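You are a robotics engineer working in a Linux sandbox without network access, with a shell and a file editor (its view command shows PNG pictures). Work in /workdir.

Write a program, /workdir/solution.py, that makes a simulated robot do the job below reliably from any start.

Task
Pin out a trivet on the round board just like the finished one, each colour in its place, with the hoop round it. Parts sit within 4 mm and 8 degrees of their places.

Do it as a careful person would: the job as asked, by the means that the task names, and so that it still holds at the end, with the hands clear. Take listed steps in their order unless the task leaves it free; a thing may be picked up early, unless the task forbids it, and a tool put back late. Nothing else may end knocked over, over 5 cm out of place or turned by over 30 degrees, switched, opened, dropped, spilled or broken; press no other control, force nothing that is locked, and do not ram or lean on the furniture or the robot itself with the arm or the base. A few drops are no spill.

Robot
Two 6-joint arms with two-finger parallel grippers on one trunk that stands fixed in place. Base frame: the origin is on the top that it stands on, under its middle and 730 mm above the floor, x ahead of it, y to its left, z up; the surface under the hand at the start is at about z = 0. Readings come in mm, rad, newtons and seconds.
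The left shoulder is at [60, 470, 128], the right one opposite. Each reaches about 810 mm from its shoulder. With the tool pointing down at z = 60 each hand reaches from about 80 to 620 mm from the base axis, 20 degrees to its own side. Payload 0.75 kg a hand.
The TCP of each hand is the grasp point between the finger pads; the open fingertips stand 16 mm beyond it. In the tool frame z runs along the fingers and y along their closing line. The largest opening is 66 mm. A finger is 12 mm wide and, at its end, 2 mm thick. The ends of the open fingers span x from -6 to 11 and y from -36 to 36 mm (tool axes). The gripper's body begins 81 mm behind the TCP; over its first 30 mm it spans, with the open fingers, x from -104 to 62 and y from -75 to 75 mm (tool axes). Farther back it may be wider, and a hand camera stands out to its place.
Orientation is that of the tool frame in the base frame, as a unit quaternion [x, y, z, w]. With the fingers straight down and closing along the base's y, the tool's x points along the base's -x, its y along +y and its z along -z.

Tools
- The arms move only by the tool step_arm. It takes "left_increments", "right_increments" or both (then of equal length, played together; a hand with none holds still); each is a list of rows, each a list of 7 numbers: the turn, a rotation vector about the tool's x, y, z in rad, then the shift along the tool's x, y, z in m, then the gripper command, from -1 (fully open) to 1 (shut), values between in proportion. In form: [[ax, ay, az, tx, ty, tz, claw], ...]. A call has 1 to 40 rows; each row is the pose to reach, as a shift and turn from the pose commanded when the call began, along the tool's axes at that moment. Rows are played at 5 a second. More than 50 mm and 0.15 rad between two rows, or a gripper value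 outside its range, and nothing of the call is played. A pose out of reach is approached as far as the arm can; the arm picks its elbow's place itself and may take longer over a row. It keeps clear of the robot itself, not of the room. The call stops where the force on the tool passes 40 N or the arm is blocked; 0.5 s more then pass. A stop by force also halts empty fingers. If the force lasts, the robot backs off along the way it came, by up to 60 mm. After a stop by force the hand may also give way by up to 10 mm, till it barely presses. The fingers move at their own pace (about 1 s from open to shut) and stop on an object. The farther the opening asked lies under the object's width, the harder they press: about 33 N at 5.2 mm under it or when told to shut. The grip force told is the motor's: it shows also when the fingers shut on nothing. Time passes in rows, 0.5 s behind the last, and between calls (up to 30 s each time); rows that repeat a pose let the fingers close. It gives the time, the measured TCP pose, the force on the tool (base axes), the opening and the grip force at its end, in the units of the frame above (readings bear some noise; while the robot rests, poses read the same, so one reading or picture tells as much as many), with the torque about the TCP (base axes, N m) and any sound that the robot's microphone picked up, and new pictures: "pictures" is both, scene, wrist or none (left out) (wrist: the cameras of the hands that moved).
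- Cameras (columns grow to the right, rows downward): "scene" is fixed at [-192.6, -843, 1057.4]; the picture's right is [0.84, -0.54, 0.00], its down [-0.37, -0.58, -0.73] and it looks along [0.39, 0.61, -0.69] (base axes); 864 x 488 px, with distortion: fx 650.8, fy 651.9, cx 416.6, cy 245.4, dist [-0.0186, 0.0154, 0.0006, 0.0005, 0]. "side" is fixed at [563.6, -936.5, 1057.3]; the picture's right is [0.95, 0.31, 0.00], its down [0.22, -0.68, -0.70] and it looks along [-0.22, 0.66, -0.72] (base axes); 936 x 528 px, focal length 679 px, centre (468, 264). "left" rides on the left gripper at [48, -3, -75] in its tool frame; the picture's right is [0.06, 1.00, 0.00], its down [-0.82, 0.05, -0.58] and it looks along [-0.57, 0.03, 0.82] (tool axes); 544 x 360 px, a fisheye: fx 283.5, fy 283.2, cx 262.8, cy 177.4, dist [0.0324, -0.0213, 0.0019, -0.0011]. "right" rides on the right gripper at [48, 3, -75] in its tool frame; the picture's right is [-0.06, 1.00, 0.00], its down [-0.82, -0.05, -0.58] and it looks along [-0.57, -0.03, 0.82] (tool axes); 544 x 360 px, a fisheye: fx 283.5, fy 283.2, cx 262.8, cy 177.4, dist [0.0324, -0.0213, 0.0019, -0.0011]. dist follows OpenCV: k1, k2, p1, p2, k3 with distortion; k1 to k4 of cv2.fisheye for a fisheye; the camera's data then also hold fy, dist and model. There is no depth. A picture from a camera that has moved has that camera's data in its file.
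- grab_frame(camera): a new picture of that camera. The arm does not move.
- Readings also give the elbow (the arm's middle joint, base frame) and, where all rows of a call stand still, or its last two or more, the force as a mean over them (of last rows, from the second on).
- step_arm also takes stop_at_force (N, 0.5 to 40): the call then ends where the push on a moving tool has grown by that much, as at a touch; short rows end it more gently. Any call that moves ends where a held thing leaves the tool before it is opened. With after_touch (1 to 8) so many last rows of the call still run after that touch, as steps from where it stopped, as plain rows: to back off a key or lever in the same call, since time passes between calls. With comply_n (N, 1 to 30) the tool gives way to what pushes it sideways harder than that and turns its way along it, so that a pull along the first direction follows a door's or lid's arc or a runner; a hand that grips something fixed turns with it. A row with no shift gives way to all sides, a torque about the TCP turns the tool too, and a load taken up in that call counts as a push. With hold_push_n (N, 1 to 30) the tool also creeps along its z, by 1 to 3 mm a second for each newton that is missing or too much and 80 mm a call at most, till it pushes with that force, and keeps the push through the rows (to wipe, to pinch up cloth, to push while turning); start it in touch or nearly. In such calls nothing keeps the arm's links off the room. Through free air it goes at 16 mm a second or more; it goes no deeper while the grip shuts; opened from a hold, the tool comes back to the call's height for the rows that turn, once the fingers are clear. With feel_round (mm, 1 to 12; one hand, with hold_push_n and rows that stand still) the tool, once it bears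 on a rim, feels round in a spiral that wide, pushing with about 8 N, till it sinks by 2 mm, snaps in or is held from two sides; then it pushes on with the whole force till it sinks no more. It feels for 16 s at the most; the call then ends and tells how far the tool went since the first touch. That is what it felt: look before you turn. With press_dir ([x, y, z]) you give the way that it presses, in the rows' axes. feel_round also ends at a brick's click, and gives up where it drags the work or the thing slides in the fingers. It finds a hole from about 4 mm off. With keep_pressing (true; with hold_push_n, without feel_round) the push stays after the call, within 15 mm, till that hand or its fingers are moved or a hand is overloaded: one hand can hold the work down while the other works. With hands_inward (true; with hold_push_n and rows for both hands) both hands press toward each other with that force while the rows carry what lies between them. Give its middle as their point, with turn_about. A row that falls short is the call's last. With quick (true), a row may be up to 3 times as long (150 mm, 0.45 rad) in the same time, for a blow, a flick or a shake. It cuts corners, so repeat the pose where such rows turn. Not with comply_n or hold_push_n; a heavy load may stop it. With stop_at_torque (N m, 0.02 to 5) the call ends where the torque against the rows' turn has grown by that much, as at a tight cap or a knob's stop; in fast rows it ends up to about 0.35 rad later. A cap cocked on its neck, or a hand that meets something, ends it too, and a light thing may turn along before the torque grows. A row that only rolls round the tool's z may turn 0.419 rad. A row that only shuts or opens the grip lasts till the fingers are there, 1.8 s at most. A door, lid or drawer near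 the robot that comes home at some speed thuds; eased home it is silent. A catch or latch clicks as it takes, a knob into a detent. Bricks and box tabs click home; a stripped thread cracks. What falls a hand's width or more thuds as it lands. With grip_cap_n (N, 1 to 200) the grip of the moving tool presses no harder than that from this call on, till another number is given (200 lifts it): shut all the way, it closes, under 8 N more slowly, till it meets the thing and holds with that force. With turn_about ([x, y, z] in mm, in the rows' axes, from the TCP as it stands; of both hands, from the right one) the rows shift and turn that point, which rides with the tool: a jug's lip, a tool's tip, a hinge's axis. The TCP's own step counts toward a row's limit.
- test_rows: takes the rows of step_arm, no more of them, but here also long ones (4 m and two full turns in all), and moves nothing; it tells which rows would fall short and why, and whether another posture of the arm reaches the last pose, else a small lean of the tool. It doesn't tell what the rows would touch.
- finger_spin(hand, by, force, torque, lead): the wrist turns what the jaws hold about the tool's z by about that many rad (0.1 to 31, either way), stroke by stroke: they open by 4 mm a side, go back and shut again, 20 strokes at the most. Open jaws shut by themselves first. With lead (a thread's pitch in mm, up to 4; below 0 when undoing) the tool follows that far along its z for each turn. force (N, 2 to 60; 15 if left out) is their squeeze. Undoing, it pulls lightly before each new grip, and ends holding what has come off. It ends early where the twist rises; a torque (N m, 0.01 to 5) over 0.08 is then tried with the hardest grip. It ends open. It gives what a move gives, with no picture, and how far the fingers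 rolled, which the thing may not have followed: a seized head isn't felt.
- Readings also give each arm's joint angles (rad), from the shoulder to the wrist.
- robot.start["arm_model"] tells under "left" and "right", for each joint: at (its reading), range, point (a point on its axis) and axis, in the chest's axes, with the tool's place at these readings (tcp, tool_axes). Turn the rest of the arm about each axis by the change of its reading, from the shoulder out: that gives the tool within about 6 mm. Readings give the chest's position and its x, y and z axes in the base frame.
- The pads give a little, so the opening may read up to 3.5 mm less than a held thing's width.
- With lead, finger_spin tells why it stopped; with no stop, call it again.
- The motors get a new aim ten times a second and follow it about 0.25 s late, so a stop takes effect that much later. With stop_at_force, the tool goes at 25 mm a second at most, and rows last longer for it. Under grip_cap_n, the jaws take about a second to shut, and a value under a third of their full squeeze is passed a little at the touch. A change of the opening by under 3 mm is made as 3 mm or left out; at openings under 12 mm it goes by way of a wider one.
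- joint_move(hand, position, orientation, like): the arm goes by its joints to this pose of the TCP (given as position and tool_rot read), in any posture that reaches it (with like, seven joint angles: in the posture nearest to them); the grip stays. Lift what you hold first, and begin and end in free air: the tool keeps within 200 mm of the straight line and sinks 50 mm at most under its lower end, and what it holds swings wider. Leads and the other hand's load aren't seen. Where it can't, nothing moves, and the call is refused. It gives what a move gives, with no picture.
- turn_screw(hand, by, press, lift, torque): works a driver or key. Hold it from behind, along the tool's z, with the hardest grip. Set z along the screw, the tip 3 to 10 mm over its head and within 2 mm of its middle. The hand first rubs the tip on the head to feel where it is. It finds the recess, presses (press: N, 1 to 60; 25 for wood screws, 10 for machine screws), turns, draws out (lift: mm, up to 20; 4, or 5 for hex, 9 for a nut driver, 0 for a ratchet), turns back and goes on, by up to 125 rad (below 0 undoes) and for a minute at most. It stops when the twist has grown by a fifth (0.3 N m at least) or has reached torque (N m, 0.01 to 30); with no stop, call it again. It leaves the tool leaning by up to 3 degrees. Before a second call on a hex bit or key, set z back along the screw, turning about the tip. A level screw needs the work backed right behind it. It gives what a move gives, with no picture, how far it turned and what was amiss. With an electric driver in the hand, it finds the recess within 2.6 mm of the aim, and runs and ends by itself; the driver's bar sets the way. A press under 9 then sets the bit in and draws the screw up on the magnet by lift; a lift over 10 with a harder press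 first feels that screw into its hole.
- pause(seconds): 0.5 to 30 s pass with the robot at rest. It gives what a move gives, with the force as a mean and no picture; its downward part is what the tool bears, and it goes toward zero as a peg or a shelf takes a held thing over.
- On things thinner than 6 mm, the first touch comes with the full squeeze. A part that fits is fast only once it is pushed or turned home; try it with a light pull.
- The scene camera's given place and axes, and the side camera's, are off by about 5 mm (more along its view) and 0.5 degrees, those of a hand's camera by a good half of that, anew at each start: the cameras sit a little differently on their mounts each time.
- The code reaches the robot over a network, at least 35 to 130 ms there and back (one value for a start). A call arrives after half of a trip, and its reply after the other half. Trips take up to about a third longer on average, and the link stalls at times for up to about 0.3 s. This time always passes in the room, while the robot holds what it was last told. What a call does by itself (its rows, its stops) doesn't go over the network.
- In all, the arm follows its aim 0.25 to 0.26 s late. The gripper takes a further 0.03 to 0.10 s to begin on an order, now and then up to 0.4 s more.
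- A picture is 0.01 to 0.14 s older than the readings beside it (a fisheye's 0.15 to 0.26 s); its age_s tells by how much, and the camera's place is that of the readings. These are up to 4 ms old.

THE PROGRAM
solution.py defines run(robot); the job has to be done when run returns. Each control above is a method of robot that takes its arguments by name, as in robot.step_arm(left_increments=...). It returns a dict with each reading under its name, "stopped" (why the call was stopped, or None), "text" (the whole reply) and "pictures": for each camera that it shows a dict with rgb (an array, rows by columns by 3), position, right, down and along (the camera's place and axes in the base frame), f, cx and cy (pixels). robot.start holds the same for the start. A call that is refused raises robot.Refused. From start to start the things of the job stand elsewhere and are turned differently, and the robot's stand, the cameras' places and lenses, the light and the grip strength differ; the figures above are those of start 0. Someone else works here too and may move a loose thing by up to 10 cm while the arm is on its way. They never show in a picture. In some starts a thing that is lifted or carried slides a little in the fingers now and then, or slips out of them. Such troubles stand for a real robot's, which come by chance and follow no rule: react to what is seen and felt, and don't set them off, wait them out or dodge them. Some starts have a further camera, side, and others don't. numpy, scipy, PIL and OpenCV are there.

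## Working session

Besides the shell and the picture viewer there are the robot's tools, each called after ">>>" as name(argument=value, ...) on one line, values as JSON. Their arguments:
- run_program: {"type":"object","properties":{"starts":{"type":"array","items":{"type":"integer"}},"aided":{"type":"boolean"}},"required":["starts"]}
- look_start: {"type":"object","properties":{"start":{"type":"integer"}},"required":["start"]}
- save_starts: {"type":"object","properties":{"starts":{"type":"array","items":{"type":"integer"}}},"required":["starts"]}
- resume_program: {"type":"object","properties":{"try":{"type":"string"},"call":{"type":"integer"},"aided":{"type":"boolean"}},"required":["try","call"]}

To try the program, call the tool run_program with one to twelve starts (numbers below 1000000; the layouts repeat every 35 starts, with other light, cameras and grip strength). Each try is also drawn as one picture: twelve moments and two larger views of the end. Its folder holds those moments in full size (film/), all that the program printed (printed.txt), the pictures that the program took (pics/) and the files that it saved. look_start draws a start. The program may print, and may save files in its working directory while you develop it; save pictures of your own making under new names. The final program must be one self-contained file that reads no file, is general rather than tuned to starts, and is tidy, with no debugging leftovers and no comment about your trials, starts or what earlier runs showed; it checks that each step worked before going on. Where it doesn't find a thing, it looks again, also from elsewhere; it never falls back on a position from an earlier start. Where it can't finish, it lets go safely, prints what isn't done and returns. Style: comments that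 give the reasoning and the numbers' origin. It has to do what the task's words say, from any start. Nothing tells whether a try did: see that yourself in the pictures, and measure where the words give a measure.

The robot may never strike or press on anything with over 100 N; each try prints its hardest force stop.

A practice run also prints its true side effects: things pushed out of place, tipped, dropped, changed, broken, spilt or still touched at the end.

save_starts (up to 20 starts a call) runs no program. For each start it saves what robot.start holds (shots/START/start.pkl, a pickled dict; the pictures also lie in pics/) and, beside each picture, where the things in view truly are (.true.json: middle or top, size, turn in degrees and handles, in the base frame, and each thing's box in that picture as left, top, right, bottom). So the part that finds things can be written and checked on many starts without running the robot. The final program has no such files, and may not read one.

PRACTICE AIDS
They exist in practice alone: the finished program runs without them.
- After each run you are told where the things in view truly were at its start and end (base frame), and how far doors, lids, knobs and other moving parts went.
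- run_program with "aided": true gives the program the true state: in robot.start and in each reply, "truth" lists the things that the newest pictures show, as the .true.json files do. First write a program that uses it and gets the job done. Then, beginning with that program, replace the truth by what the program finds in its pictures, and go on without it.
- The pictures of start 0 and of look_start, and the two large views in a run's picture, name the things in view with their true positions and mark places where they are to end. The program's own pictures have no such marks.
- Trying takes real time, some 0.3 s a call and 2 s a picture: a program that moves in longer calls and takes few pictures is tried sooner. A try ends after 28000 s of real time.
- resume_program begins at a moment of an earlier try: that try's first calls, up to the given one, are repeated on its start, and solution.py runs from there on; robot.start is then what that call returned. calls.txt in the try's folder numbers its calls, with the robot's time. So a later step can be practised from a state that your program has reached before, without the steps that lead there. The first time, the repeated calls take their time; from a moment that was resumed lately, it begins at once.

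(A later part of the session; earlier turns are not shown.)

```bash
cd /workdir; cat src/p1_base.py src/p2_arm.py
```

```text
"""Pin out a trivet on the round board like the finished one, and lay the hoop round it.

All lengths are in mm and all angles in rad; places are in the base frame unless a name says otherwise.
"""
import collections
import itertools

import cv2
import numpy as np

UP = np.array([0.0, 0.0, 1.0])
DEG = np.pi / 180


class Trouble(Exception):
    """A step did not work out; the message says which."""


# ---------------------------------------------------------------- geometry

def rot(vector):
    return cv2.Rodrigues(np.asarray(vector, float))[0]


def rotvec(R):
    return cv2.Rodrigues(np.ascontiguousarray(R))[0].ravel()


def nearest_rotation(M):
    u, _, v = np.linalg.svd(M)
    return u @ v


def from_quaternion(q):
    q = np.asarray(q, float)
    return rot(unit(q[:3]) * 2 * np.arctan2(norm(q[:3]), q[3]))


def quaternion(R):
    vector = rotvec(R)
    return [*map(float, unit(vector) * np.sin(norm(vector) / 2)), float(np.cos(norm(vector) / 2))]


def norm(v):
    return np.linalg.norm(v, axis=-1)


def unit(v):
    v = np.asarray(v, float)
    return v / (norm(v)[..., None] + 1e-12)


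def wrap(angle):
    return (angle + np.pi) % (2 * np.pi) - np.pi


def heading(angle):
    return np.stack([np.cos(angle), np.sin(angle), np.zeros_like(angle, float)], -1)


def bearing(v):
    return np.arctan2(v[..., 1], v[..., 0])


def turn_between(a, b):
    """The shortest rotation that takes direction a to direction b."""
    axis = np.cross(a, b)
    return rot(unit(axis) * np.arctan2(norm(axis), np.dot(a, b)))


def pointing(yaw, tilt=0.0, roll=0.0):
    """Tool axes with the fingers down and the camera looking along yaw; tilt swings the fingertips that way."""
    return rot([0, 0, yaw]) @ rot([0, -tilt, 0]) @ rot([roll, 0, 0]) @ np.diag([-1.0, 1.0, -1.0])


def solve(misfit, x, scale, rounds=5):
    """Least squares by Gauss and Newton from x; a misfit beyond scale counts for less.

    Returns x, its information matrix and the misfits.
    """
    for _ in range(rounds):
        error = misfit(x)
        slopes = np.array([misfit(x + step) - error for step in np.eye(len(x)) * 1e-4]).T / 1e-4
        step = np.zeros(len(x))
        for _ in range(8):
            weighted = slopes.T / np.hypot(1, (error + slopes @ step) / scale) ** 1.5
            information = weighted @ slopes + 1e-9 * np.eye(len(x))
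            step = np.linalg.solve(information, -weighted @ error)
        x = x + step
        if np.abs(step).max() < 0.01:
            break
    return x, information, misfit(x)


# ---------------------------------------------------------------- pictures

def sample(image, uv):
    """The image's values at the pixels uv; NaN outside it."""
    flat = np.nan_to_num(np.asarray(uv, np.float32), nan=-9).reshape(-1, uv.shape[-2], 2)
    out = cv2.remap(image, flat[..., 0], flat[..., 1], cv2.INTER_LINEAR,
                    borderMode=cv2.BORDER_CONSTANT, borderValue=(np.nan,) * 4)
    return out.reshape(uv.shape[:-1] + image.shape[2:])


def peaks(score):
    """For each row: where it is greatest, to a fraction of a sample, and that value."""
    k = np.clip(score.argmax(1), 1, score.shape[1] - 2)
    before, top, after = (score[np.arange(len(k)), k + d] for d in (-1, 0, 1))
    return k + np.clip(0.5 * (before - after) / np.minimum(before - 2 * top + after, -1e-6), -1, 1), top


class View:
    """One picture with its camera's place p and axes R (columns: right, down, along)."""

    def __init__(self, picture):
        self.rgb = np.asarray(picture["rgb"]).astype(np.float32)
        self.p = np.array(picture["position"], float)
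        self.R = nearest_rotation(np.array([picture["right"], picture["down"], picture["along"]], float).T)
        self.f = np.array([picture["f"], picture.get("fy", picture["f"])], float)
        self.c = np.array([picture["cx"], picture["cy"]], float)
        self.fisheye = picture.get("model") == "fisheye"
        self.k = np.array(picture.get("dist", np.zeros(5)), float)
        self.hidden, self.white = np.zeros(self.rgb.shape[:2], np.uint8), 255.0

    def pixels(self, Q):
        """Pixels of points given in the camera's own axes (OpenCV's lens models)."""
        k = self.k
        if self.fisheye:
            r = np.hypot(Q[..., 0], Q[..., 1]) + 1e-9
            t = np.arctan2(r, Q[..., 2])
            t2 = np.minimum(t * t, 2.0)     # the polynomial folds back beyond the picture's corners
            bent = t * (1 + t2 * (k[0] + t2 * (k[1] + t2 * (k[2] + t2 * k[3]))))
            return Q[..., :2] * (bent / r)[..., None] * self.f + self.c
        depth = np.maximum(Q[..., 2], 1e-3)
        x, y = Q[..., 0] / depth, Q[..., 1] / depth
        r2 = np.minimum(x * x + y * y, 2.0)
        g = 1 + r2 * (k[0] + r2 * (k[1] + r2 * k[4]))
        return np.stack([x * g + 2 * k[2] * x * y + k[3] * (r2 + 2 * x * x),
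                         y * g + k[2] * (r2 + 2 * y * y) + 2 * k[3] * x * y], -1) * self.f + self.c

    def project(self, P):
        return self.pixels((np.asarray(P, float) - self.p) @ self.R)

    def rays(self, uv):
        want = (np.asarray(uv, float) - self.c) / self.f
        m = want.copy()
        for _ in range(7):
            if self.fisheye:
                t = norm(m)[..., None] + 1e-9
                Q = np.concatenate([m * np.sin(t) / t, np.cos(t)], -1)
            else:
                Q = np.concatenate([m, np.ones_like(m[..., :1])], -1)
            m = m + want - (self.pixels(Q) - self.c) / self.f
        return unit(Q) @ self.R.T

    def at_height(self, uv, z):
        d = self.rays(uv)
        return self.p + d * ((z - self.p[2]) / np.minimum(d[..., 2], -1e-3))[..., None]

    def cover(self, points, margin=2):
        """Marks the convex outline of these points as showing something else than is looked for."""
        points = points[(points - self.p) @ self.R[:, 2] > 0]
        if len(points):
            hull = cv2.convexHull(np.clip(self.project(points), -3000, 3000).round().astype(np.int32))
            cv2.fillConvexPoly(self.hidden, hull, 1)
            cv2.polylines(self.hidden, [hull], True, 1, 2 * margin)

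    def visible(self, blur=0.7):
        """The picture with its grain smoothed and NaN where it is hidden."""
        image = cv2.GaussianBlur(self.rgb, (0, 0), blur)
        image[self.hidden > 0] = np.nan
        return image

    def moved(self, step, pivot):
        """The same picture with the camera shifted by step[:3] and turned by step[3:] about the pivot."""
        view = self.copy(False)
        turn = rot(step[3:])
        view.p, view.R = pivot + step[:3] + turn @ (self.p - pivot), turn @ self.R
        return view

    def copy(self, own_mask=True):
        view = object.__new__(View)
        view.__dict__.update(self.__dict__)
        if own_mask:
            view.hidden = self.hidden.copy()
        return view


# ---------------------------------------------------------------- arms

JOINTS = [0, 1, 3, 4, 5, 6]     # the third of the seven readings belongs to no joint
# Measured by moving each joint to and fro: how far it trails its aim through friction, and how far it sags.
# The shoulder's figures hold with the hand 300 mm out, and grow in step with that lever.
FRICTION = np.array([2.2, 9.6, 4.2, 2.0, 3.5, 2.5]) * 1e-3
SAG = np.array([0, 12, 7, 0, 0, 0]) * 1e-3
FULL_OPENING = 66.0
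TIP = 16.0                      # the fingertips stand this far beyond the TCP
# Outline of one finger as the hand camera sees it: tool x, distance outward from the pad, tool z.
# It runs from the tip along the outer edge, round the knuckle and back along the inner edge.
FINGER_OUTLINE = np.array([[8.2, 0, 16], [8.2, 2.2, 16], [17.2, 22.7, -30], [28, 26, -45], [26.5, 32, -45],
                           [22.5, 36.5, -45], [3, 46.5, -45], [-15, 74, -56], [-100, 200, -56], [-100, 8, -58],
                           [-20.8, 5.3, -36.5], [-1.6, 0, 16]])


class Arm:
    """One arm. Poses given to it and told by it are true ones: joint readings plus the calibrated offsets."""

    def __init__(self, robot, side):
        self.robot, self.side = robot, side
        start = robot.start
        model = start["arm_model"][side]
        chest, axes = np.array(start["chest position"], float), np.array(start["chest axes"], float)
        self.at = np.array(model["at"])[JOINTS]
        self.limits = np.array(model["range"])[JOINTS]
        self.points = np.array(model["point"])[JOINTS] @ axes + chest
        self.axes = unit(np.array(model["axis"])[JOINTS] @ axes)
        self.tcp = np.array(model["tcp"]) @ axes + chest
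        self.tool = nearest_rotation((np.array(model["tool_axes"]) @ axes).T)
        self.shoulder = self.points[1]
        self.hand_length = norm(self.tcp - self.points[4])
        self.reach = norm(self.points[2] - self.shoulder) + norm(self.points[4] - self.points[2])
        self.offsets, self.shift = np.zeros(6), np.zeros(3)     # of the joints and of the arm's foot
        self.sights, self.calibration = [], np.zeros(15)
        self.read(start)
        self.aim = self.q.copy()            # the joints of the pose last commanded, in terms of readings
        self.aim_known = False
        self.learnt = np.zeros((2, 6))      # what this arm's moves have shown to be amiss in its slack
        self.opening = FULL_OPENING         # asked of the fingers in every row; 0 shuts them on what is between them
        self.load, self.parked = None, False    # the load is a Part in tool axes
        reply = start if side in start["pictures"] else robot.grab_frame(camera=side)
        camera, (p, R) = View(reply["pictures"][side]), self.pose()
        self.mount = self.given_mount = (R.T @ (camera.p - p), R.T @ camera.R)
        # The fingers are a neutral black, so their tint is the light's and the camera's; the gains take it out.
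        self.gains = np.ones(3, np.float32)
        fingers = camera.rgb[cv2.erode(self.view(reply).hidden, np.ones((15, 15), np.uint8)) > 0]
        tint = fingers[fingers.sum(1) <= max(250, np.median(fingers.sum(1)))].mean(0)
        self.gains = tint[1] / tint

    # Kinematics.

    def frames(self, q):
        """The TCP, the tool's axes, and each joint's point and axis at the joint angles q."""
        R, t, points, axes = np.eye(3), self.shift, [], []
        for point, axis, angle in zip(self.points, self.axes, q - self.at):
            points.append(R @ point + t)
            axes.append(R @ axis)
            turn = rot(axis * angle)
            R, t = R @ turn, R @ (point - turn @ point) + t
        return R @ self.tcp + t, R @ self.tool, np.array(points), np.array(axes)

    def forward(self, q):
        return self.frames(q)[:2]

    def inverse(self, p, R, q):
        """Joint angles for the pose by Newton's method from q; None where it does not converge."""
        for _ in range(40):
            p1, R1, points, axes = self.frames(q)
            error = np.r_[p - p1, rotvec(R @ R1.T)]
            if norm(error[:3]) < 0.005 and norm(error[3:]) < 3e-5:
                return q
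            step = np.linalg.lstsq(np.vstack([np.cross(axes, p1 - points).T, axes.T]), error, rcond=None)[0]
            q = q + step * min(1, 0.4 / np.abs(step).max())
        return None

    def posture(self, p, R):
        """Joint angles (elbow up) that hold the pose with room to spare for corrections, or None."""
        wrist = p - R[:, 2] * self.hand_length - self.shoulder - self.shift
        if norm(wrist) > self.reach - 7:
            return None
        swing = wrap(bearing(wrist) - bearing(self.points[4] - self.shoulder))
        q = self.at.copy()
        q[0] += swing * self.axes[0, 2]
        roll = self.forward(q)[1].T @ R
        q[5] = wrap(q[5] + np.arctan2(roll[1, 0] - roll[0, 1], roll[0, 0] + roll[1, 1]) * (self.axes[5] @ self.tool[:, 2]))
        q = self.inverse(p, R, q)
        return q if q is not None and self.allows(q, 0.06) else None

    def allows(self, q, spare):
        """Whether the joints are in range; a nearly straight wrist (fifth joint) would spin its two roll joints."""
        read = q - self.offsets
        return (read > self.limits[:, 0] + spare).all() and (read < self.limits[:, 1] - spare).all() and read[4] > 0.19 + spare

    def pose(self):
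        return self.forward(self.joints())

    def camera_pose(self, p, R):
        return p + R @ self.mount[0], R @ self.mount[1]

    # Readings and pictures.

    def read(self, reply):
        side = self.side
        coarse = np.array(reply[side + "_joint angles"], float)[JOINTS]
        # The TCP's reading is much finer than those of the joints, which come in steps of 0.1 degree.
        q = self.inverse(reply[side + "_position"] + self.shift, from_quaternion(reply[side + "_tool_rot"]), coarse)
        self.q = q if q is not None and np.abs(q - coarse).max() < 0.02 else coarse
        self.width, self.borne = float(reply[side + "_width"]), float(reply[side + "_contact_force"][2])

    def view(self, reply):
        """The hand camera's picture, placed by the calibrated arm, with the fingers marked as hidden."""
        view = View(reply["pictures"][self.side])
        view.rgb, view.white = view.rgb * self.gains, view.white * self.gains.min()
        view.q, view.tool = self.q.copy(), self.pose()
        view.p, view.R = self.camera_pose(*view.tool)
        share = np.linspace(0, 1, 24)[:, None, None]
        outline = (FINGER_OUTLINE * (1 - share) + np.roll(FINGER_OUTLINE, -1, 0) * share).transpose(1, 0, 2).reshape(-1, 3)
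        for side in (-1, 1):
            finger = (outline + [0, self.width / 2, 0]) * [1, side, 1]
            polygon = view.pixels((finger - self.mount[0]) @ self.mount[1]).round().astype(np.int32)
            cv2.fillPoly(view.hidden, [polygon], 1)
            cv2.polylines(view.hidden, [polygon], True, 1, 7)
        return view

    def look(self):
        reply = self.robot.grab_frame(camera=self.side)
        return self.view(reply)

    # Motion.

    def play(self, aims, look=False, **options):
        """Commands these joint aims, one row each, and keeps track of where the command then stands."""
        aims = list(aims) + [aims[-1]] * (2 if look else 0)     # the picture is 0.26 s old: stand still for it
        reply, claw = None, float(1 - 2 * self.opening / FULL_OPENING)
        while aims:
            batch, aims = aims[:40], aims[40:]
            p0, R0 = self.forward(self.aim)
            rows = [[*map(float, rotvec(R0.T @ R)), *map(float, R0.T @ (p - p0) / 1000), claw]
                    for p, R in map(self.forward, batch)]
            if look and not aims:
                options["pictures"] = "wrist"
            try:
                reply = self.robot.step_arm(**{self.side + "_increments": rows}, **options)
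            except self.robot.Refused as refusal:
                raise Trouble(f"the {self.side} arm refused a move: {refusal}")
            self.read(reply)
            self.aim = batch[-1].copy()
            # Friction and sag account for 0.04 rad; after a stop or a short row the command is about where the arm is.
            fell_short = any("out of reach" in key for key in reply) or np.abs(self.aim - self.q).max() > 0.09
            if reply["stopped"] or fell_short:
                self.aim, self.aim_known = self.q.copy(), False
                raise Trouble(f"the {self.side} arm was stopped: {reply['stopped'] or 'it fell short'}")
        return self.view(reply) if look else None

    def fix_aim(self):
        """Rows count from the pose last commanded, which no reading tells; a move by the joints sets it outright."""
        p, R = self.forward(self.aim)
        try:
            reply = self.robot.joint_move(hand=self.side, position=list(map(float, p - self.shift)), orientation=quaternion(R),
                                          like=list(map(float, np.insert(self.aim, 2, 0))))
        except self.robot.Refused as refusal:
            raise Trouble(f"the {self.side} arm refused a move: {refusal}")
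        self.read(reply)
        self.aim_known, self.learnt = True, np.zeros((2, 6))

    def slack(self, q):
        """How far each joint's aim has to be off its reading q for it to slide backward (first row) or forward."""
        p, _, points, axes = self.frames(q)
        lever = -np.cross(axes, (p + points[4]) / 2 - points)[:, 2]
        scale = np.where(np.arange(6) == 1, np.maximum(np.abs(lever) / 300, 0.5), 1)
        return (np.outer([-1, 1], FRICTION) - SAG * np.sign(lever)) * scale + self.learnt

    def learn(self, direction, gain):
        """A joint that has been driven one way rests at that end of its slack, give or take 0.003 rad."""
        error = np.clip(self.aim - self.q - self.slack(self.q), -0.008, 0.008)
        # The other end moves along by half, as a wrong sag shifts both.
        change = gain * (error * (np.outer([-1, 1], direction) > 0)).sum(0)
        self.learnt = np.clip(self.learnt + change * (0.75 + 0.25 * np.outer([-1, 1], direction)), -0.015, 0.015)

    @staticmethod
    def shares(length, turn):
        """Parts of the way done after each row: 28 mm or 0.11 rad a row at most, easing in and out."""
        count = int(1.35 * max(length / 28, turn / 0.11)) + 2
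        pace = np.minimum(1, np.sin(np.pi * (np.arange(count) + 0.5) / count) * 1.6)
        return np.cumsum(pace) / pace.sum()

    def line(self, q, p1, R1):
        """Joint angles along the straight way from the posture q to a pose; None if it leaves the arm's reach."""
        p0, R0 = self.forward(q)
        turn, path = rotvec(R0.T @ R1), []
        for share in self.shares(norm(p1 - p0), norm(turn)):
            q = self.inverse(p0 + (p1 - p0) * share, R0 @ rot(turn * share), q)
            if q is None:
                return None
            path.append(q)
        return path

    def swing(self, q0, q1):
        """Joint angles along the way on which all joints turn evenly; it never leaves their ranges."""
        poses = [self.forward(q) for q in np.linspace(q0, q1, 7)]
        length = max(norm(b[0] - a[0]) for a, b in zip(poses, poses[1:])) * 6
        turn = max(norm(rotvec(a[1].T @ b[1])) for a, b in zip(poses, poses[1:])) * 6
        return [q0 + (q1 - q0) * share for share in self.shares(length, turn)]

    def joints(self):
        return self.q + self.offsets

    def follow(self, path, look=False):
        """Plays a path of true joint angles; each joint is led by its friction, the way it is going."""
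        if path is None:
            raise Trouble(f"the {self.side} arm cannot reach its goal")
        q, (low, high) = self.q, self.slack(self.q)
        aims, direction = [], np.clip((2 * (self.aim - q) - low - high) / np.maximum(high - low, 0.001), -1, 1)
        for true in path:
            direction = np.clip(direction + (true - self.offsets - q) / 0.002, -1, 1)
            q = true - self.offsets
            low, high = self.slack(q)
            aims.append(q + (low + high + direction * (high - low)) / 2)
        view = self.play(aims, look)
        self.learn(np.trunc(direction), 0.25)
        return view

    def go(self, p, R, look=False):
        return self.follow(self.line(self.joints(), p, R), look)

    def levers(self, q, point):
        """Where a point of the tool (tool axes) is, and how each of the first three joints moves it."""
        p, R, points, axes = self.frames(q)
        return p + R @ point, np.cross(axes[:3], p + R @ point - points[:3])

    def shifted(self, q, point, way):
        """The posture q with a point of the tool moved this way by the first three joints alone."""
        goal = self.levers(q, point)[0] + way
        for _ in range(3):
            at, levers = self.levers(q, point)
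            q = q + np.r_[np.linalg.solve(levers.T, goal - at), 0, 0, 0]
        return q

    def nudge(self, point, goal):
        """A short move of a point of the tool by the first three joints: those of the wrist stick and jump."""
        at, levers = self.levers(self.joints(), point)
        step = self.shifted(self.joints(), point, goal - at) - self.joints()
        # A joint that has under 0.3 mm to add is left alone, as is its slack.
        direction = np.sign(step) * np.r_[np.abs(step[:3]) * norm(levers) > 0.3, 0, 0, 0]
        # The slack is taken up first; a joint that already pushes the right way keeps that push.
        low, high = self.slack(self.q)
        first = self.aim + direction * np.maximum(0, direction * (self.q + np.where(direction > 0, high, low) - self.aim))
        count = int(np.clip(norm(goal - at) / 1.1, 1, 6))    # about 5 mm a second gives the steadiest way
        self.play([first + step * np.abs(direction) * k / count for k in range(count + 1)])
        self.learn(direction, 0.5)

    def place_of(self, point):
        p, R = self.pose()
        return p + R @ point

    def settle(self, point, goal, across, height, tries, press=False):
        """Nudges until the point is that close to the goal. Unless it may press, it stops just over what it meets."""
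        for _ in range(tries):
            # In free air the joints' friction reads as an upward force of 7 N at most.
            if self.borne > 10 and not press:
                goal = np.r_[goal[:2], self.place_of(point)[2] + height + 0.2]
            error = goal - self.place_of(point)
            if norm(error[:2]) < across and abs(error[2]) < height:
                return
            self.nudge(point, goal)

    def grip(self, opening, look=False):
        """Moves the fingers alone. They need 1 s for their whole way, and up to 0.5 s to begin."""
        self.opening = min(opening, FULL_OPENING)
        return self.play([self.aim] * (4 + int(abs(self.opening - self.width) / FULL_OPENING * 5)), look)
```

```bash
cd /workdir; cat src/p3_board.py src/p5_room.py
```

```text
# ---------------------------------------------------------------- the round board

# The board's make, measured in hand camera pictures from many sides.
BOARD_RADIUS, BOARD_HEIGHT, BOARD_CHAMFER = 105.7, 18.0, 1.1
PIN_HEIGHT, PIN_RADIUS, PIN_CONE = 19.8, 1.5, 2.5
SIXTHS = np.arange(6) * 60 * DEG
# The centre pin, six more for rosettes and six for beads, in the board's axes.
PINS = np.vstack([np.zeros(3), 57.15 * heading(SIXTHS + 30 * DEG), 75.2 * heading(SIXTHS)])
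SCREWS = 99.6 * heading(SIXTHS) + 0.7 * UP
PIVOT = 100.0       # a camera's pose is varied about a point this far ahead of it, where the fingertips are


def ring(radius, z, count=12):
    return radius * heading(np.arange(count) * 2 * np.pi / count) + z * UP


PIN_SHAPE = np.vstack([ring(PIN_RADIUS, 0), ring(PIN_RADIUS, PIN_HEIGHT - PIN_CONE), ring(0.6, PIN_HEIGHT)])


def warmth(rgb):
    """Red against blue: about 0.18 on wood, 0 on white and -0.09 on the table."""
    return (rgb[..., 0] - rgb[..., 2]) / (rgb.sum(-1) + 30)


def board_candidates(view):
    """(score, place) for the spots of the table that look most like a wooden disc of the board's size."""
    cell = 5.0
    grid = np.stack([*np.meshgrid(np.arange(0, 750, cell), np.arange(-550, 550, cell), indexing="ij")], -1)
    grid = np.dstack([grid, np.full(grid.shape[:2], BOARD_HEIGHT)])
    rgb = sample(view.visible(), view.project(grid))
    # Dark pixels are arms, which tell nothing about what lies behind them.
    wood = np.nan_to_num(np.clip((warmth(rgb) - 0.1) / 0.05, -1, 1) * (rgb.sum(-1) > 200)).astype(np.float32)
    r = np.hypot(*np.meshgrid(*[np.arange(-28, 29) * cell] * 2))
    inside, outside = (r < BOARD_RADIUS - 6) * (0.3 + r / BOARD_RADIUS), (r > BOARD_RADIUS + 6) & (r < BOARD_RADIUS + 28)
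    kernel = inside / inside.sum() - outside / outside.sum()
    score = cv2.filter2D(wood, -1, kernel.astype(np.float32) / 2, borderType=cv2.BORDER_CONSTANT)
    found = []
    for _ in range(2):
        best = np.unravel_index(score.argmax(), score.shape)
        found.append((float(score[best]), grid[best]))
        score[norm(grid - grid[best]) < BOARD_RADIUS] = -1
    return found


class Board:
    """The round board: the middle of its top, and its turn."""

    def __init__(self, centre, yaw=0.0):
        self.centre, self.yaw = np.array(centre, float), yaw

    def world(self, local):
        return self.centre + local @ rot([0, 0, self.yaw]).T

    def rim_marks(self, view, image, reach):
        """Points of the rim with the pixel where wood gives way to table, up to reach pixels from where expected."""
        out = heading(np.arange(0, 360, 2) * DEG)
        # Where the board's side faces the camera its outline is the foot, which lies in shade and counts for less.
        foot = out @ (view.p - self.centre) > BOARD_RADIUS
        P = self.centre + out * BOARD_RADIUS - np.where(foot, BOARD_HEIGHT, BOARD_CHAMFER)[:, None] * UP
        uv = view.project(P)
        along = unit(view.project(P + 0.1 * np.cross(UP, out)) - uv)
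        normal = along[:, ::-1] * [1, -1]
        normal *= np.sign(((view.project(P + out) - uv) * normal).sum(1))[:, None]
        steps = np.arange(-reach - 3, reach + 3.01, 0.5)
        line = uv[:, None] + normal[:, None] * steps[:, None]
        rgb = np.mean([sample(image, line + k * along[:, None]) for k in (-1.5, 0, 1.5)], 0)
        red = rgb[..., 0] - rgb[..., 2]
        at, _ = peaks(np.nan_to_num(red[:, 4:-8] - red[:, 8:-4]))
        rows, k = np.arange(len(P)), at.round().astype(int)
        inner, outer = rgb[rows, k], rgb[rows, k + 12]
        good = (warmth(inner) > 0.06) & (warmth(outer) < warmth(inner) - 0.15) & (outer.sum(1) > 150)
        seen = uv + normal * (at / 2 - reach)[:, None]
        return [(P[good], seen[good], normal[good] * np.where(foot, 0.15, 0.5)[good, None])]

    @staticmethod
    def brass(view):
        """High on the pins: they are darker than the wood in blue more than in red, which the grain is not."""
        return 0.5 * np.log(view.rgb[..., 0] + 15) - np.log(view.rgb[..., 2] + 15)

    def pin_marks(self, view, brass, reach):
        """The middle of each pin in view, with the pixel where a drawing of the pin matches best."""
        marks = []
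        for foot in self.world(PINS):
            outline = view.project(foot + PIN_SHAPE)
            low, high = np.floor(outline.min(0) - 3).astype(int), np.ceil(outline.max(0) + 4).astype(int)
            if (low < reach).any() or (high + reach > brass.shape[::-1]).any():
                continue
            drawing = np.zeros((high - low)[::-1] * 4, np.uint8)
            hull = cv2.convexHull(((outline - low + 0.5) * 4 - 0.5).astype(np.float32))
            cv2.fillConvexPoly(drawing, (hull * 16).round().astype(np.int32), 255, cv2.LINE_8, 4)
            drawing = cv2.resize(drawing.astype(np.float32), tuple(map(int, high - low)), interpolation=cv2.INTER_AREA)
            drawing = cv2.GaussianBlur(drawing, (0, 0), 0.9)
            if view.hidden[low[1]:high[1], low[0]:high[0]][drawing > 1].any():
                continue
            match = cv2.matchTemplate(brass[low[1] - reach:high[1] + reach, low[0] - reach:high[0] + reach],
                                      drawing, cv2.TM_CCOEFF_NORMED)
            y, x = np.unravel_index(match.argmax(), match.shape)
            if match[y, x] < 0.72 or not (0 < x < 2 * reach and 0 < y < 2 * reach):
                continue
            m = match[y - 1:y + 2, x - 1:x + 2].astype(float)
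            twist = (m[2, 2] + m[0, 0] - m[0, 2] - m[2, 0]) / 4
            bend = np.array([[m[1, 2] + m[1, 0] - 2 * m[1, 1], twist], [twist, m[2, 1] + m[0, 1] - 2 * m[1, 1]]])
            fine = np.linalg.lstsq(bend, [(m[1, 0] - m[1, 2]) / 2, (m[0, 1] - m[2, 1]) / 2], rcond=None)[0]
            middle = foot + UP * PIN_HEIGHT / 2
            marks.append(point_mark(middle, view.project(middle) + np.clip(fine, -1, 1) + [x - reach, y - reach], 1.0))
        return marks

    def screw_marks(self, view, image):
        """Each screw head in view, with the middle of its grey patch in the wood."""
        steps = np.arange(-4.5, 4.51, 0.25)
        patch = np.stack([*np.meshgrid(steps, steps), np.zeros((len(steps),) * 2)], -1)
        patch = patch[norm(patch) < 4.5]
        marks = []
        for screw in self.world(SCREWS):
            rgb = sample(image, view.project(screw + patch))
            if not np.isfinite(rgb).all():
                continue
            grey = -warmth(rgb)
            low, high = np.percentile(grey, [15, 85])
            weight = np.clip((grey - low) / (high - low + 1e-6), 0.3, 0.7) - 0.3
            if high - low > 0.08 and weight[norm(patch) > 4.1].mean() < 0.08:
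                marks.append(point_mark(screw, view.project(screw + weight @ patch / weight.sum()), 0.6))
        return marks

    def locate_camera(self, view, reaches, spread):
        """The view with its camera's pose refitted to rim, pins and screws, and how many pins and screws it used.

        reaches: the search width in pixels of each round; spread: how far off (mm, rad) the pose may be.
        """
        image, brass, step, spots = view.visible(), self.brass(view), np.zeros(6), []
        sigma = np.repeat(spread, 3)
        pivot = view.p + view.R[:, 2] * PIVOT
        for reach in reaches:
            now = view.moved(step, pivot)
            spots = self.pin_marks(now, brass, reach + 2) if reach <= 10 else []
            spots += self.screw_marks(now, image) if reach <= 3 else []
            P, seen, weight = map(np.concatenate, zip(*self.rim_marks(now, image, reach), *spots))

            def misfit(x):
                # Marks are good to about 0.3 px.
                return np.r_[((view.moved(x * sigma, pivot).project(P) - seen) * weight).sum(1), 0.3 * x]

            x, information, _ = solve(misfit, step / sigma, 0.5, 3)
            step = x * sigma
        view = view.moved(step, pivot)
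        view.covariance = np.linalg.inv(information / 0.3 ** 2) * np.outer(sigma, sigma)
        return view, sum(norm(view.project(P[0]) - seen[0]) < 1.2 for P, seen, _ in spots)

    def turn_seen(self, view):
        """The turn, within 30 degrees of its own, at which the pins show best in this view."""
        brass = self.brass(view)
        ridge = cv2.GaussianBlur(brass, (0, 0), 1.5) - cv2.GaussianBlur(brass, (0, 0), 6)
        ridge[cv2.dilate(view.hidden, np.ones((13, 13), np.uint8)) > 0] = 0
        ridge = cv2.dilate(np.clip(ridge, 0, 0.15), np.ones((5, 5), np.uint8))
        turns = np.arange(-30, 30) * DEG
        P = np.array([Board(self.centre, self.yaw + turn).world(PINS[1:]) for turn in turns]) + UP * PIN_HEIGHT / 2
        return turns[np.nan_to_num(sample(ridge, view.project(P))).sum(1).argmax()]


def point_mark(point, pixel, weight):
    return np.array([point, point]), np.array([pixel, pixel]), np.eye(2) * weight


class Sight:
    """A hand camera's pose in the board's axes, with the joint readings that go with it."""

    def __init__(self, view, board):
        turn = rot([0, 0, board.yaw])
        self.q, self.R = view.q, turn.T @ view.R
        self.pivot = turn.T @ (view.p - board.centre) + self.R[:, 2] * PIVOT
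        both = np.kron(np.eye(2), turn)
        # The gears' play adds about 0.3 mm and 1.5 mrad to the doubt that the picture leaves.
        doubt = both.T @ view.covariance @ both + np.diag([0.3] * 3 + [0.0015] * 3) ** 2
        self.weights = np.linalg.cholesky(np.linalg.inv(doubt)).T

    def misfit(self, arm, board):
        turn = rot([0, 0, -board.yaw])
        p, R = arm.camera_pose(*arm.forward(self.q + arm.offsets))
        return self.weights @ np.r_[turn @ (p + R[:, 2] * PIVOT - board.centre) - self.pivot, rotvec(turn @ R @ self.R.T)]


def calibrate(arms, board):
    """Fits the arms' joint offsets, feet and camera mounts, and the board's place, to the arms' sights of it."""
    # Expected sizes: joints off by some degrees, the foot by some mm, the camera by 3 mm and 0.3 degrees.
    sigma = np.r_[[4 * DEG] * 6, 6, 6, 2, [3.0] * 3, [0.35 * DEG] * 3]
    arms = [arm for arm in arms if arm.sights]

    def misfit(x):
        board.centre, board.yaw = np.r_[x[:2], BOARD_HEIGHT], x[2] / 100
        for arm, own in zip(arms, x[3:].reshape(-1, len(sigma))):
            arm.calibration, (arm.offsets, arm.shift, shift, turn) = own.copy(), np.split(own * sigma, [6, 9, 12])
            arm.mount = (arm.given_mount[0] + shift, rot(turn) @ arm.given_mount[1])
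        return np.concatenate([sight.misfit(arm, board) for arm in arms for sight in arm.sights] + [x[3:]])

    start = np.concatenate([board.centre[:2], [board.yaw * 100]] + [arm.calibration for arm in arms])
    solve(misfit, start, 3.0)


# ---------------------------------------------------------------- the finished trivet on its stand

# The stand's make, measured in hand camera pictures: the card's lean and the height of the trivet's middle.
CARD_LEAN, SAMPLE_HEIGHT = 57.7 * DEG, 106.0
# The stand's side view as (distance behind the trivet's middle, height); it is 240 mm wide.
STAND_SIDE, STAND_HALF_WIDTH = np.array([[-68, 0], [-68, 14], [66, 228], [88, 230], [120, 10], [120, 0]]), 121.0
KINDS = [ROSETTE] * 7 + [BEAD] * 6      # what goes on each pin


class Stand:
    """The middle of the finished trivet, the way its card leans away, and how far off that place may be."""

    def __init__(self, middle, yaw, margin):
        self.middle, self.yaw, self.margin = middle, yaw, margin
        # The card's axes answer to the board's: up the card is away from the robot, as a worker would compare them.
        self.R = rot([0, 0, yaw]) @ rot([0, -CARD_LEAN, 0])

    def outline(self):
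        side = np.array([[x, 0, z] for x, z in STAND_SIDE])
        local = np.vstack([side + [0, y, 0] for y in np.linspace(-STAND_HALF_WIDTH, STAND_HALF_WIDTH, 7)])
        return self.middle * [1, 1, 0] + local @ rot([0, 0, self.yaw]).T

    def pattern(self, view):
        """The colour on each pin, None where it does not show."""
        return [Part(kind, None, self.middle + self.R @ (pin + UP * (kind.half - HOOP.half)), self.R[:, 2]).colour_seen(view)
                for kind, pin in zip(KINDS, PINS)]


def find_stand(view, margin):
    """The stand as this view shows it; None if it does not show."""
    rgb = view.visible()
    r, g, b = np.moveaxis(np.log(rgb + 20), -1, 0)
    image = np.clip(np.dstack([stripes(view), (r - g - 0.3) / 0.2, (g - np.maximum(r, b) - 0.05) / 0.15,
                               (warmth(rgb) - 0.05) / 0.1]), 0, 1)
    along = np.linspace(-1, 1, 12)[:, None] * [0, 112, 0]

    def shown(poses, local, channel):
        """The channel's mean over the last axis of points given in the card's axes, for poses (x, y, z, yaw)."""
        c, s = np.cos(poses[:, 3:]), np.sin(poses[:, 3:])
        x, y, z = (local.reshape(-1, 3) @ rot([0, -CARD_LEAN, 0]).T).T
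        P = poses[:, None, :3] + np.stack([c * x - s * y, s * x + c * y, 0 * c + z], -1)
        values = np.nan_to_num(sample(image[..., channel], view.project(P)), nan=0.2)
        return values.reshape(-1, *local.shape[:-1]).mean(-1)

    def score(poses):
        """A ring of stripes on a plain card, red rosettes and green beads inside it, and a wooden lip below."""
        hoop = shown(poses, ring(89.5, 3, 24), 0) - shown(poses, ring(105, -7.5, 24), 0)
        red = np.sort(shown(poses, PINS[1:7, None] + ring(22, -2, 8), 1), 1)[:, -2:].mean(1)
        green = np.sort(shown(poses, PINS[7:, None] + ring(5, 3, 4), 2), 1)[:, -3:].mean(1)
        lip = shown(poses, along + [-115, 0, -1], 3) - shown(poses, along + [-104, 0, -7.5], 3)
        return hoop + 0.5 * (red + green + lip) - 0.1 * ((poses[:, 2] - SAMPLE_HEIGHT) / margin * 2) ** 2

    grid = block((150, -500, -48), (740, 500, 48), 8)
    poses = np.column_stack([grid[:, :2], np.full(len(grid), SAMPLE_HEIGHT), grid[:, 2] * DEG])
    poses = np.vstack([some[shown(some, PINS[1:7], 1) > 0.25] for some in np.array_split(poses, 8)])[:30000]
    if len(poses) == 0:
        return None
    best = poses[score(poses).argmax()]
    for step in (4, 4, 3, 2, 2, 1, 1):
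        poses = best + step * np.array(list(itertools.product((-1, 0, 1), repeat=4))) * [1, 1, 1, DEG]
        best = poses[score(poses).argmax()]
    return Stand(best[:3], best[3], margin) if score(best[None])[0] > 1.3 else None


# ---------------------------------------------------------------- keeping clear

def block(low, high, step):
    axes = [np.linspace(a, b, int(np.ceil((b - a) / step)) + 1) for a, b in zip(low, high)]
    return np.stack(np.meshgrid(*axes), -1).reshape(-1, 3)


# The open hand in tool axes, within the stated bounds and as the fixed cameras show it: rail, bracket, camera,
# wrist, knuckles and fingertips.
HAND = np.vstack([block((-24, -76, -111), (24, 76, -78), 16), block((-106, -26, -140), (-24, 26, -81), 16),
                  block((24, -16, -111), (64, 16, -68), 16), block((-35, -35, -235), (35, 35, -111), 24),
                  block((-22, -69, -78), (22, 69, -34), 20)])
TIPS = block((-2, -35, TIP), (8, 35, TIP), 12)


def finger_points(shut, opening):
    """All that the two fingers fill between these two openings, in tool axes; they are wedges."""
    up, x, y = block((0, 0, 0), (1, 1, 1), 0.125).T
    up = up ** 1.5
    finger = np.column_stack([-1.6 - 18 * up + x * (9.8 + 28 * up),
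                              shut / 2 + y * ((opening - shut) / 2 + 2.2 + 22 * up), TIP - 50 * up])
    return np.vstack([finger, finger * [1, -1, 1]])


class Heights:
    """How high things reach over each spot of the table."""
    CELL, CORNER, SHAPE = 2.0, np.array([-260.0, -720.0]), (540, 720)

    def __init__(self, top=None):
        # The table counts as 1 mm lower than it is: the soft arm may brush it with its fingertips.
        self.top = np.full(self.SHAPE, -1, np.float32) if top is None else top.copy()
        self.widened = {}

    @classmethod
    def places(cls):
        return np.moveaxis(np.indices(cls.SHAPE), 0, -1) * cls.CELL + cls.CORNER

    def cells(self, P):
        index = np.clip(((P[..., :2] - self.CORNER) / self.CELL).round().astype(int), 0, np.array(self.SHAPE) - 1)
        return index[..., 0], index[..., 1]

    def post(self, centre, radius, top):
        near = block(centre * [1, 1, 0] - [radius, radius, 0], centre * [1, 1, 0] + [radius, radius, 0], self.CELL / 2)
        cells = self.cells(near[norm((near - centre)[:, :2]) <= radius])
        self.top[cells] = np.maximum(self.top[cells], top)

    def add_part(self, part):
        shares = [1] if part.kind is HOOP else np.linspace(0, 1, int(part.kind.radius))
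        P = part.points(np.vstack([ring(r * share, z, int(4 * r)) for r, z in part.kind.section for share in shares]))
        np.maximum.at(self.top, self.cells(P), P[:, 2] + 0.5)

    def add_stand(self, stand):
        x, y = np.moveaxis((self.places() - stand.middle[:2]) @ rot([0, 0, stand.yaw])[:2, :2], -1, 0)
        x = x - np.clip(x - STAND_SIDE[2, 0], -stand.margin, stand.margin)
        top = np.interp(x, *STAND_SIDE[1:-1].T, left=-1, right=-1)
        self.top = np.maximum(self.top, np.where(np.abs(y) < STAND_HALF_WIDTH + stand.margin, top, -1).astype(np.float32))

    def gap(self, P, margin):
        """The least height of these points above anything that comes within margin of them sideways."""
        if margin not in self.widened:
            size = 2 * int(round(margin / self.CELL)) + 1
            self.widened[margin] = cv2.dilate(self.top, cv2.getStructuringElement(cv2.MORPH_ELLIPSE, (size, size)))
        return (P[..., 2] - self.widened[margin][self.cells(P)]).min()


def forearm_points(arm, q):
    """The underside of the forearm, which is about 70 mm thick."""
    elbow, _, wrist = arm.frames(q)[2][2:5]
    across = unit(np.cross(wrist - elbow, UP))
    return np.vstack([np.linspace(elbow, wrist, 14) + across * y - 35 * UP for y in (-35, 0, 35)])
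```

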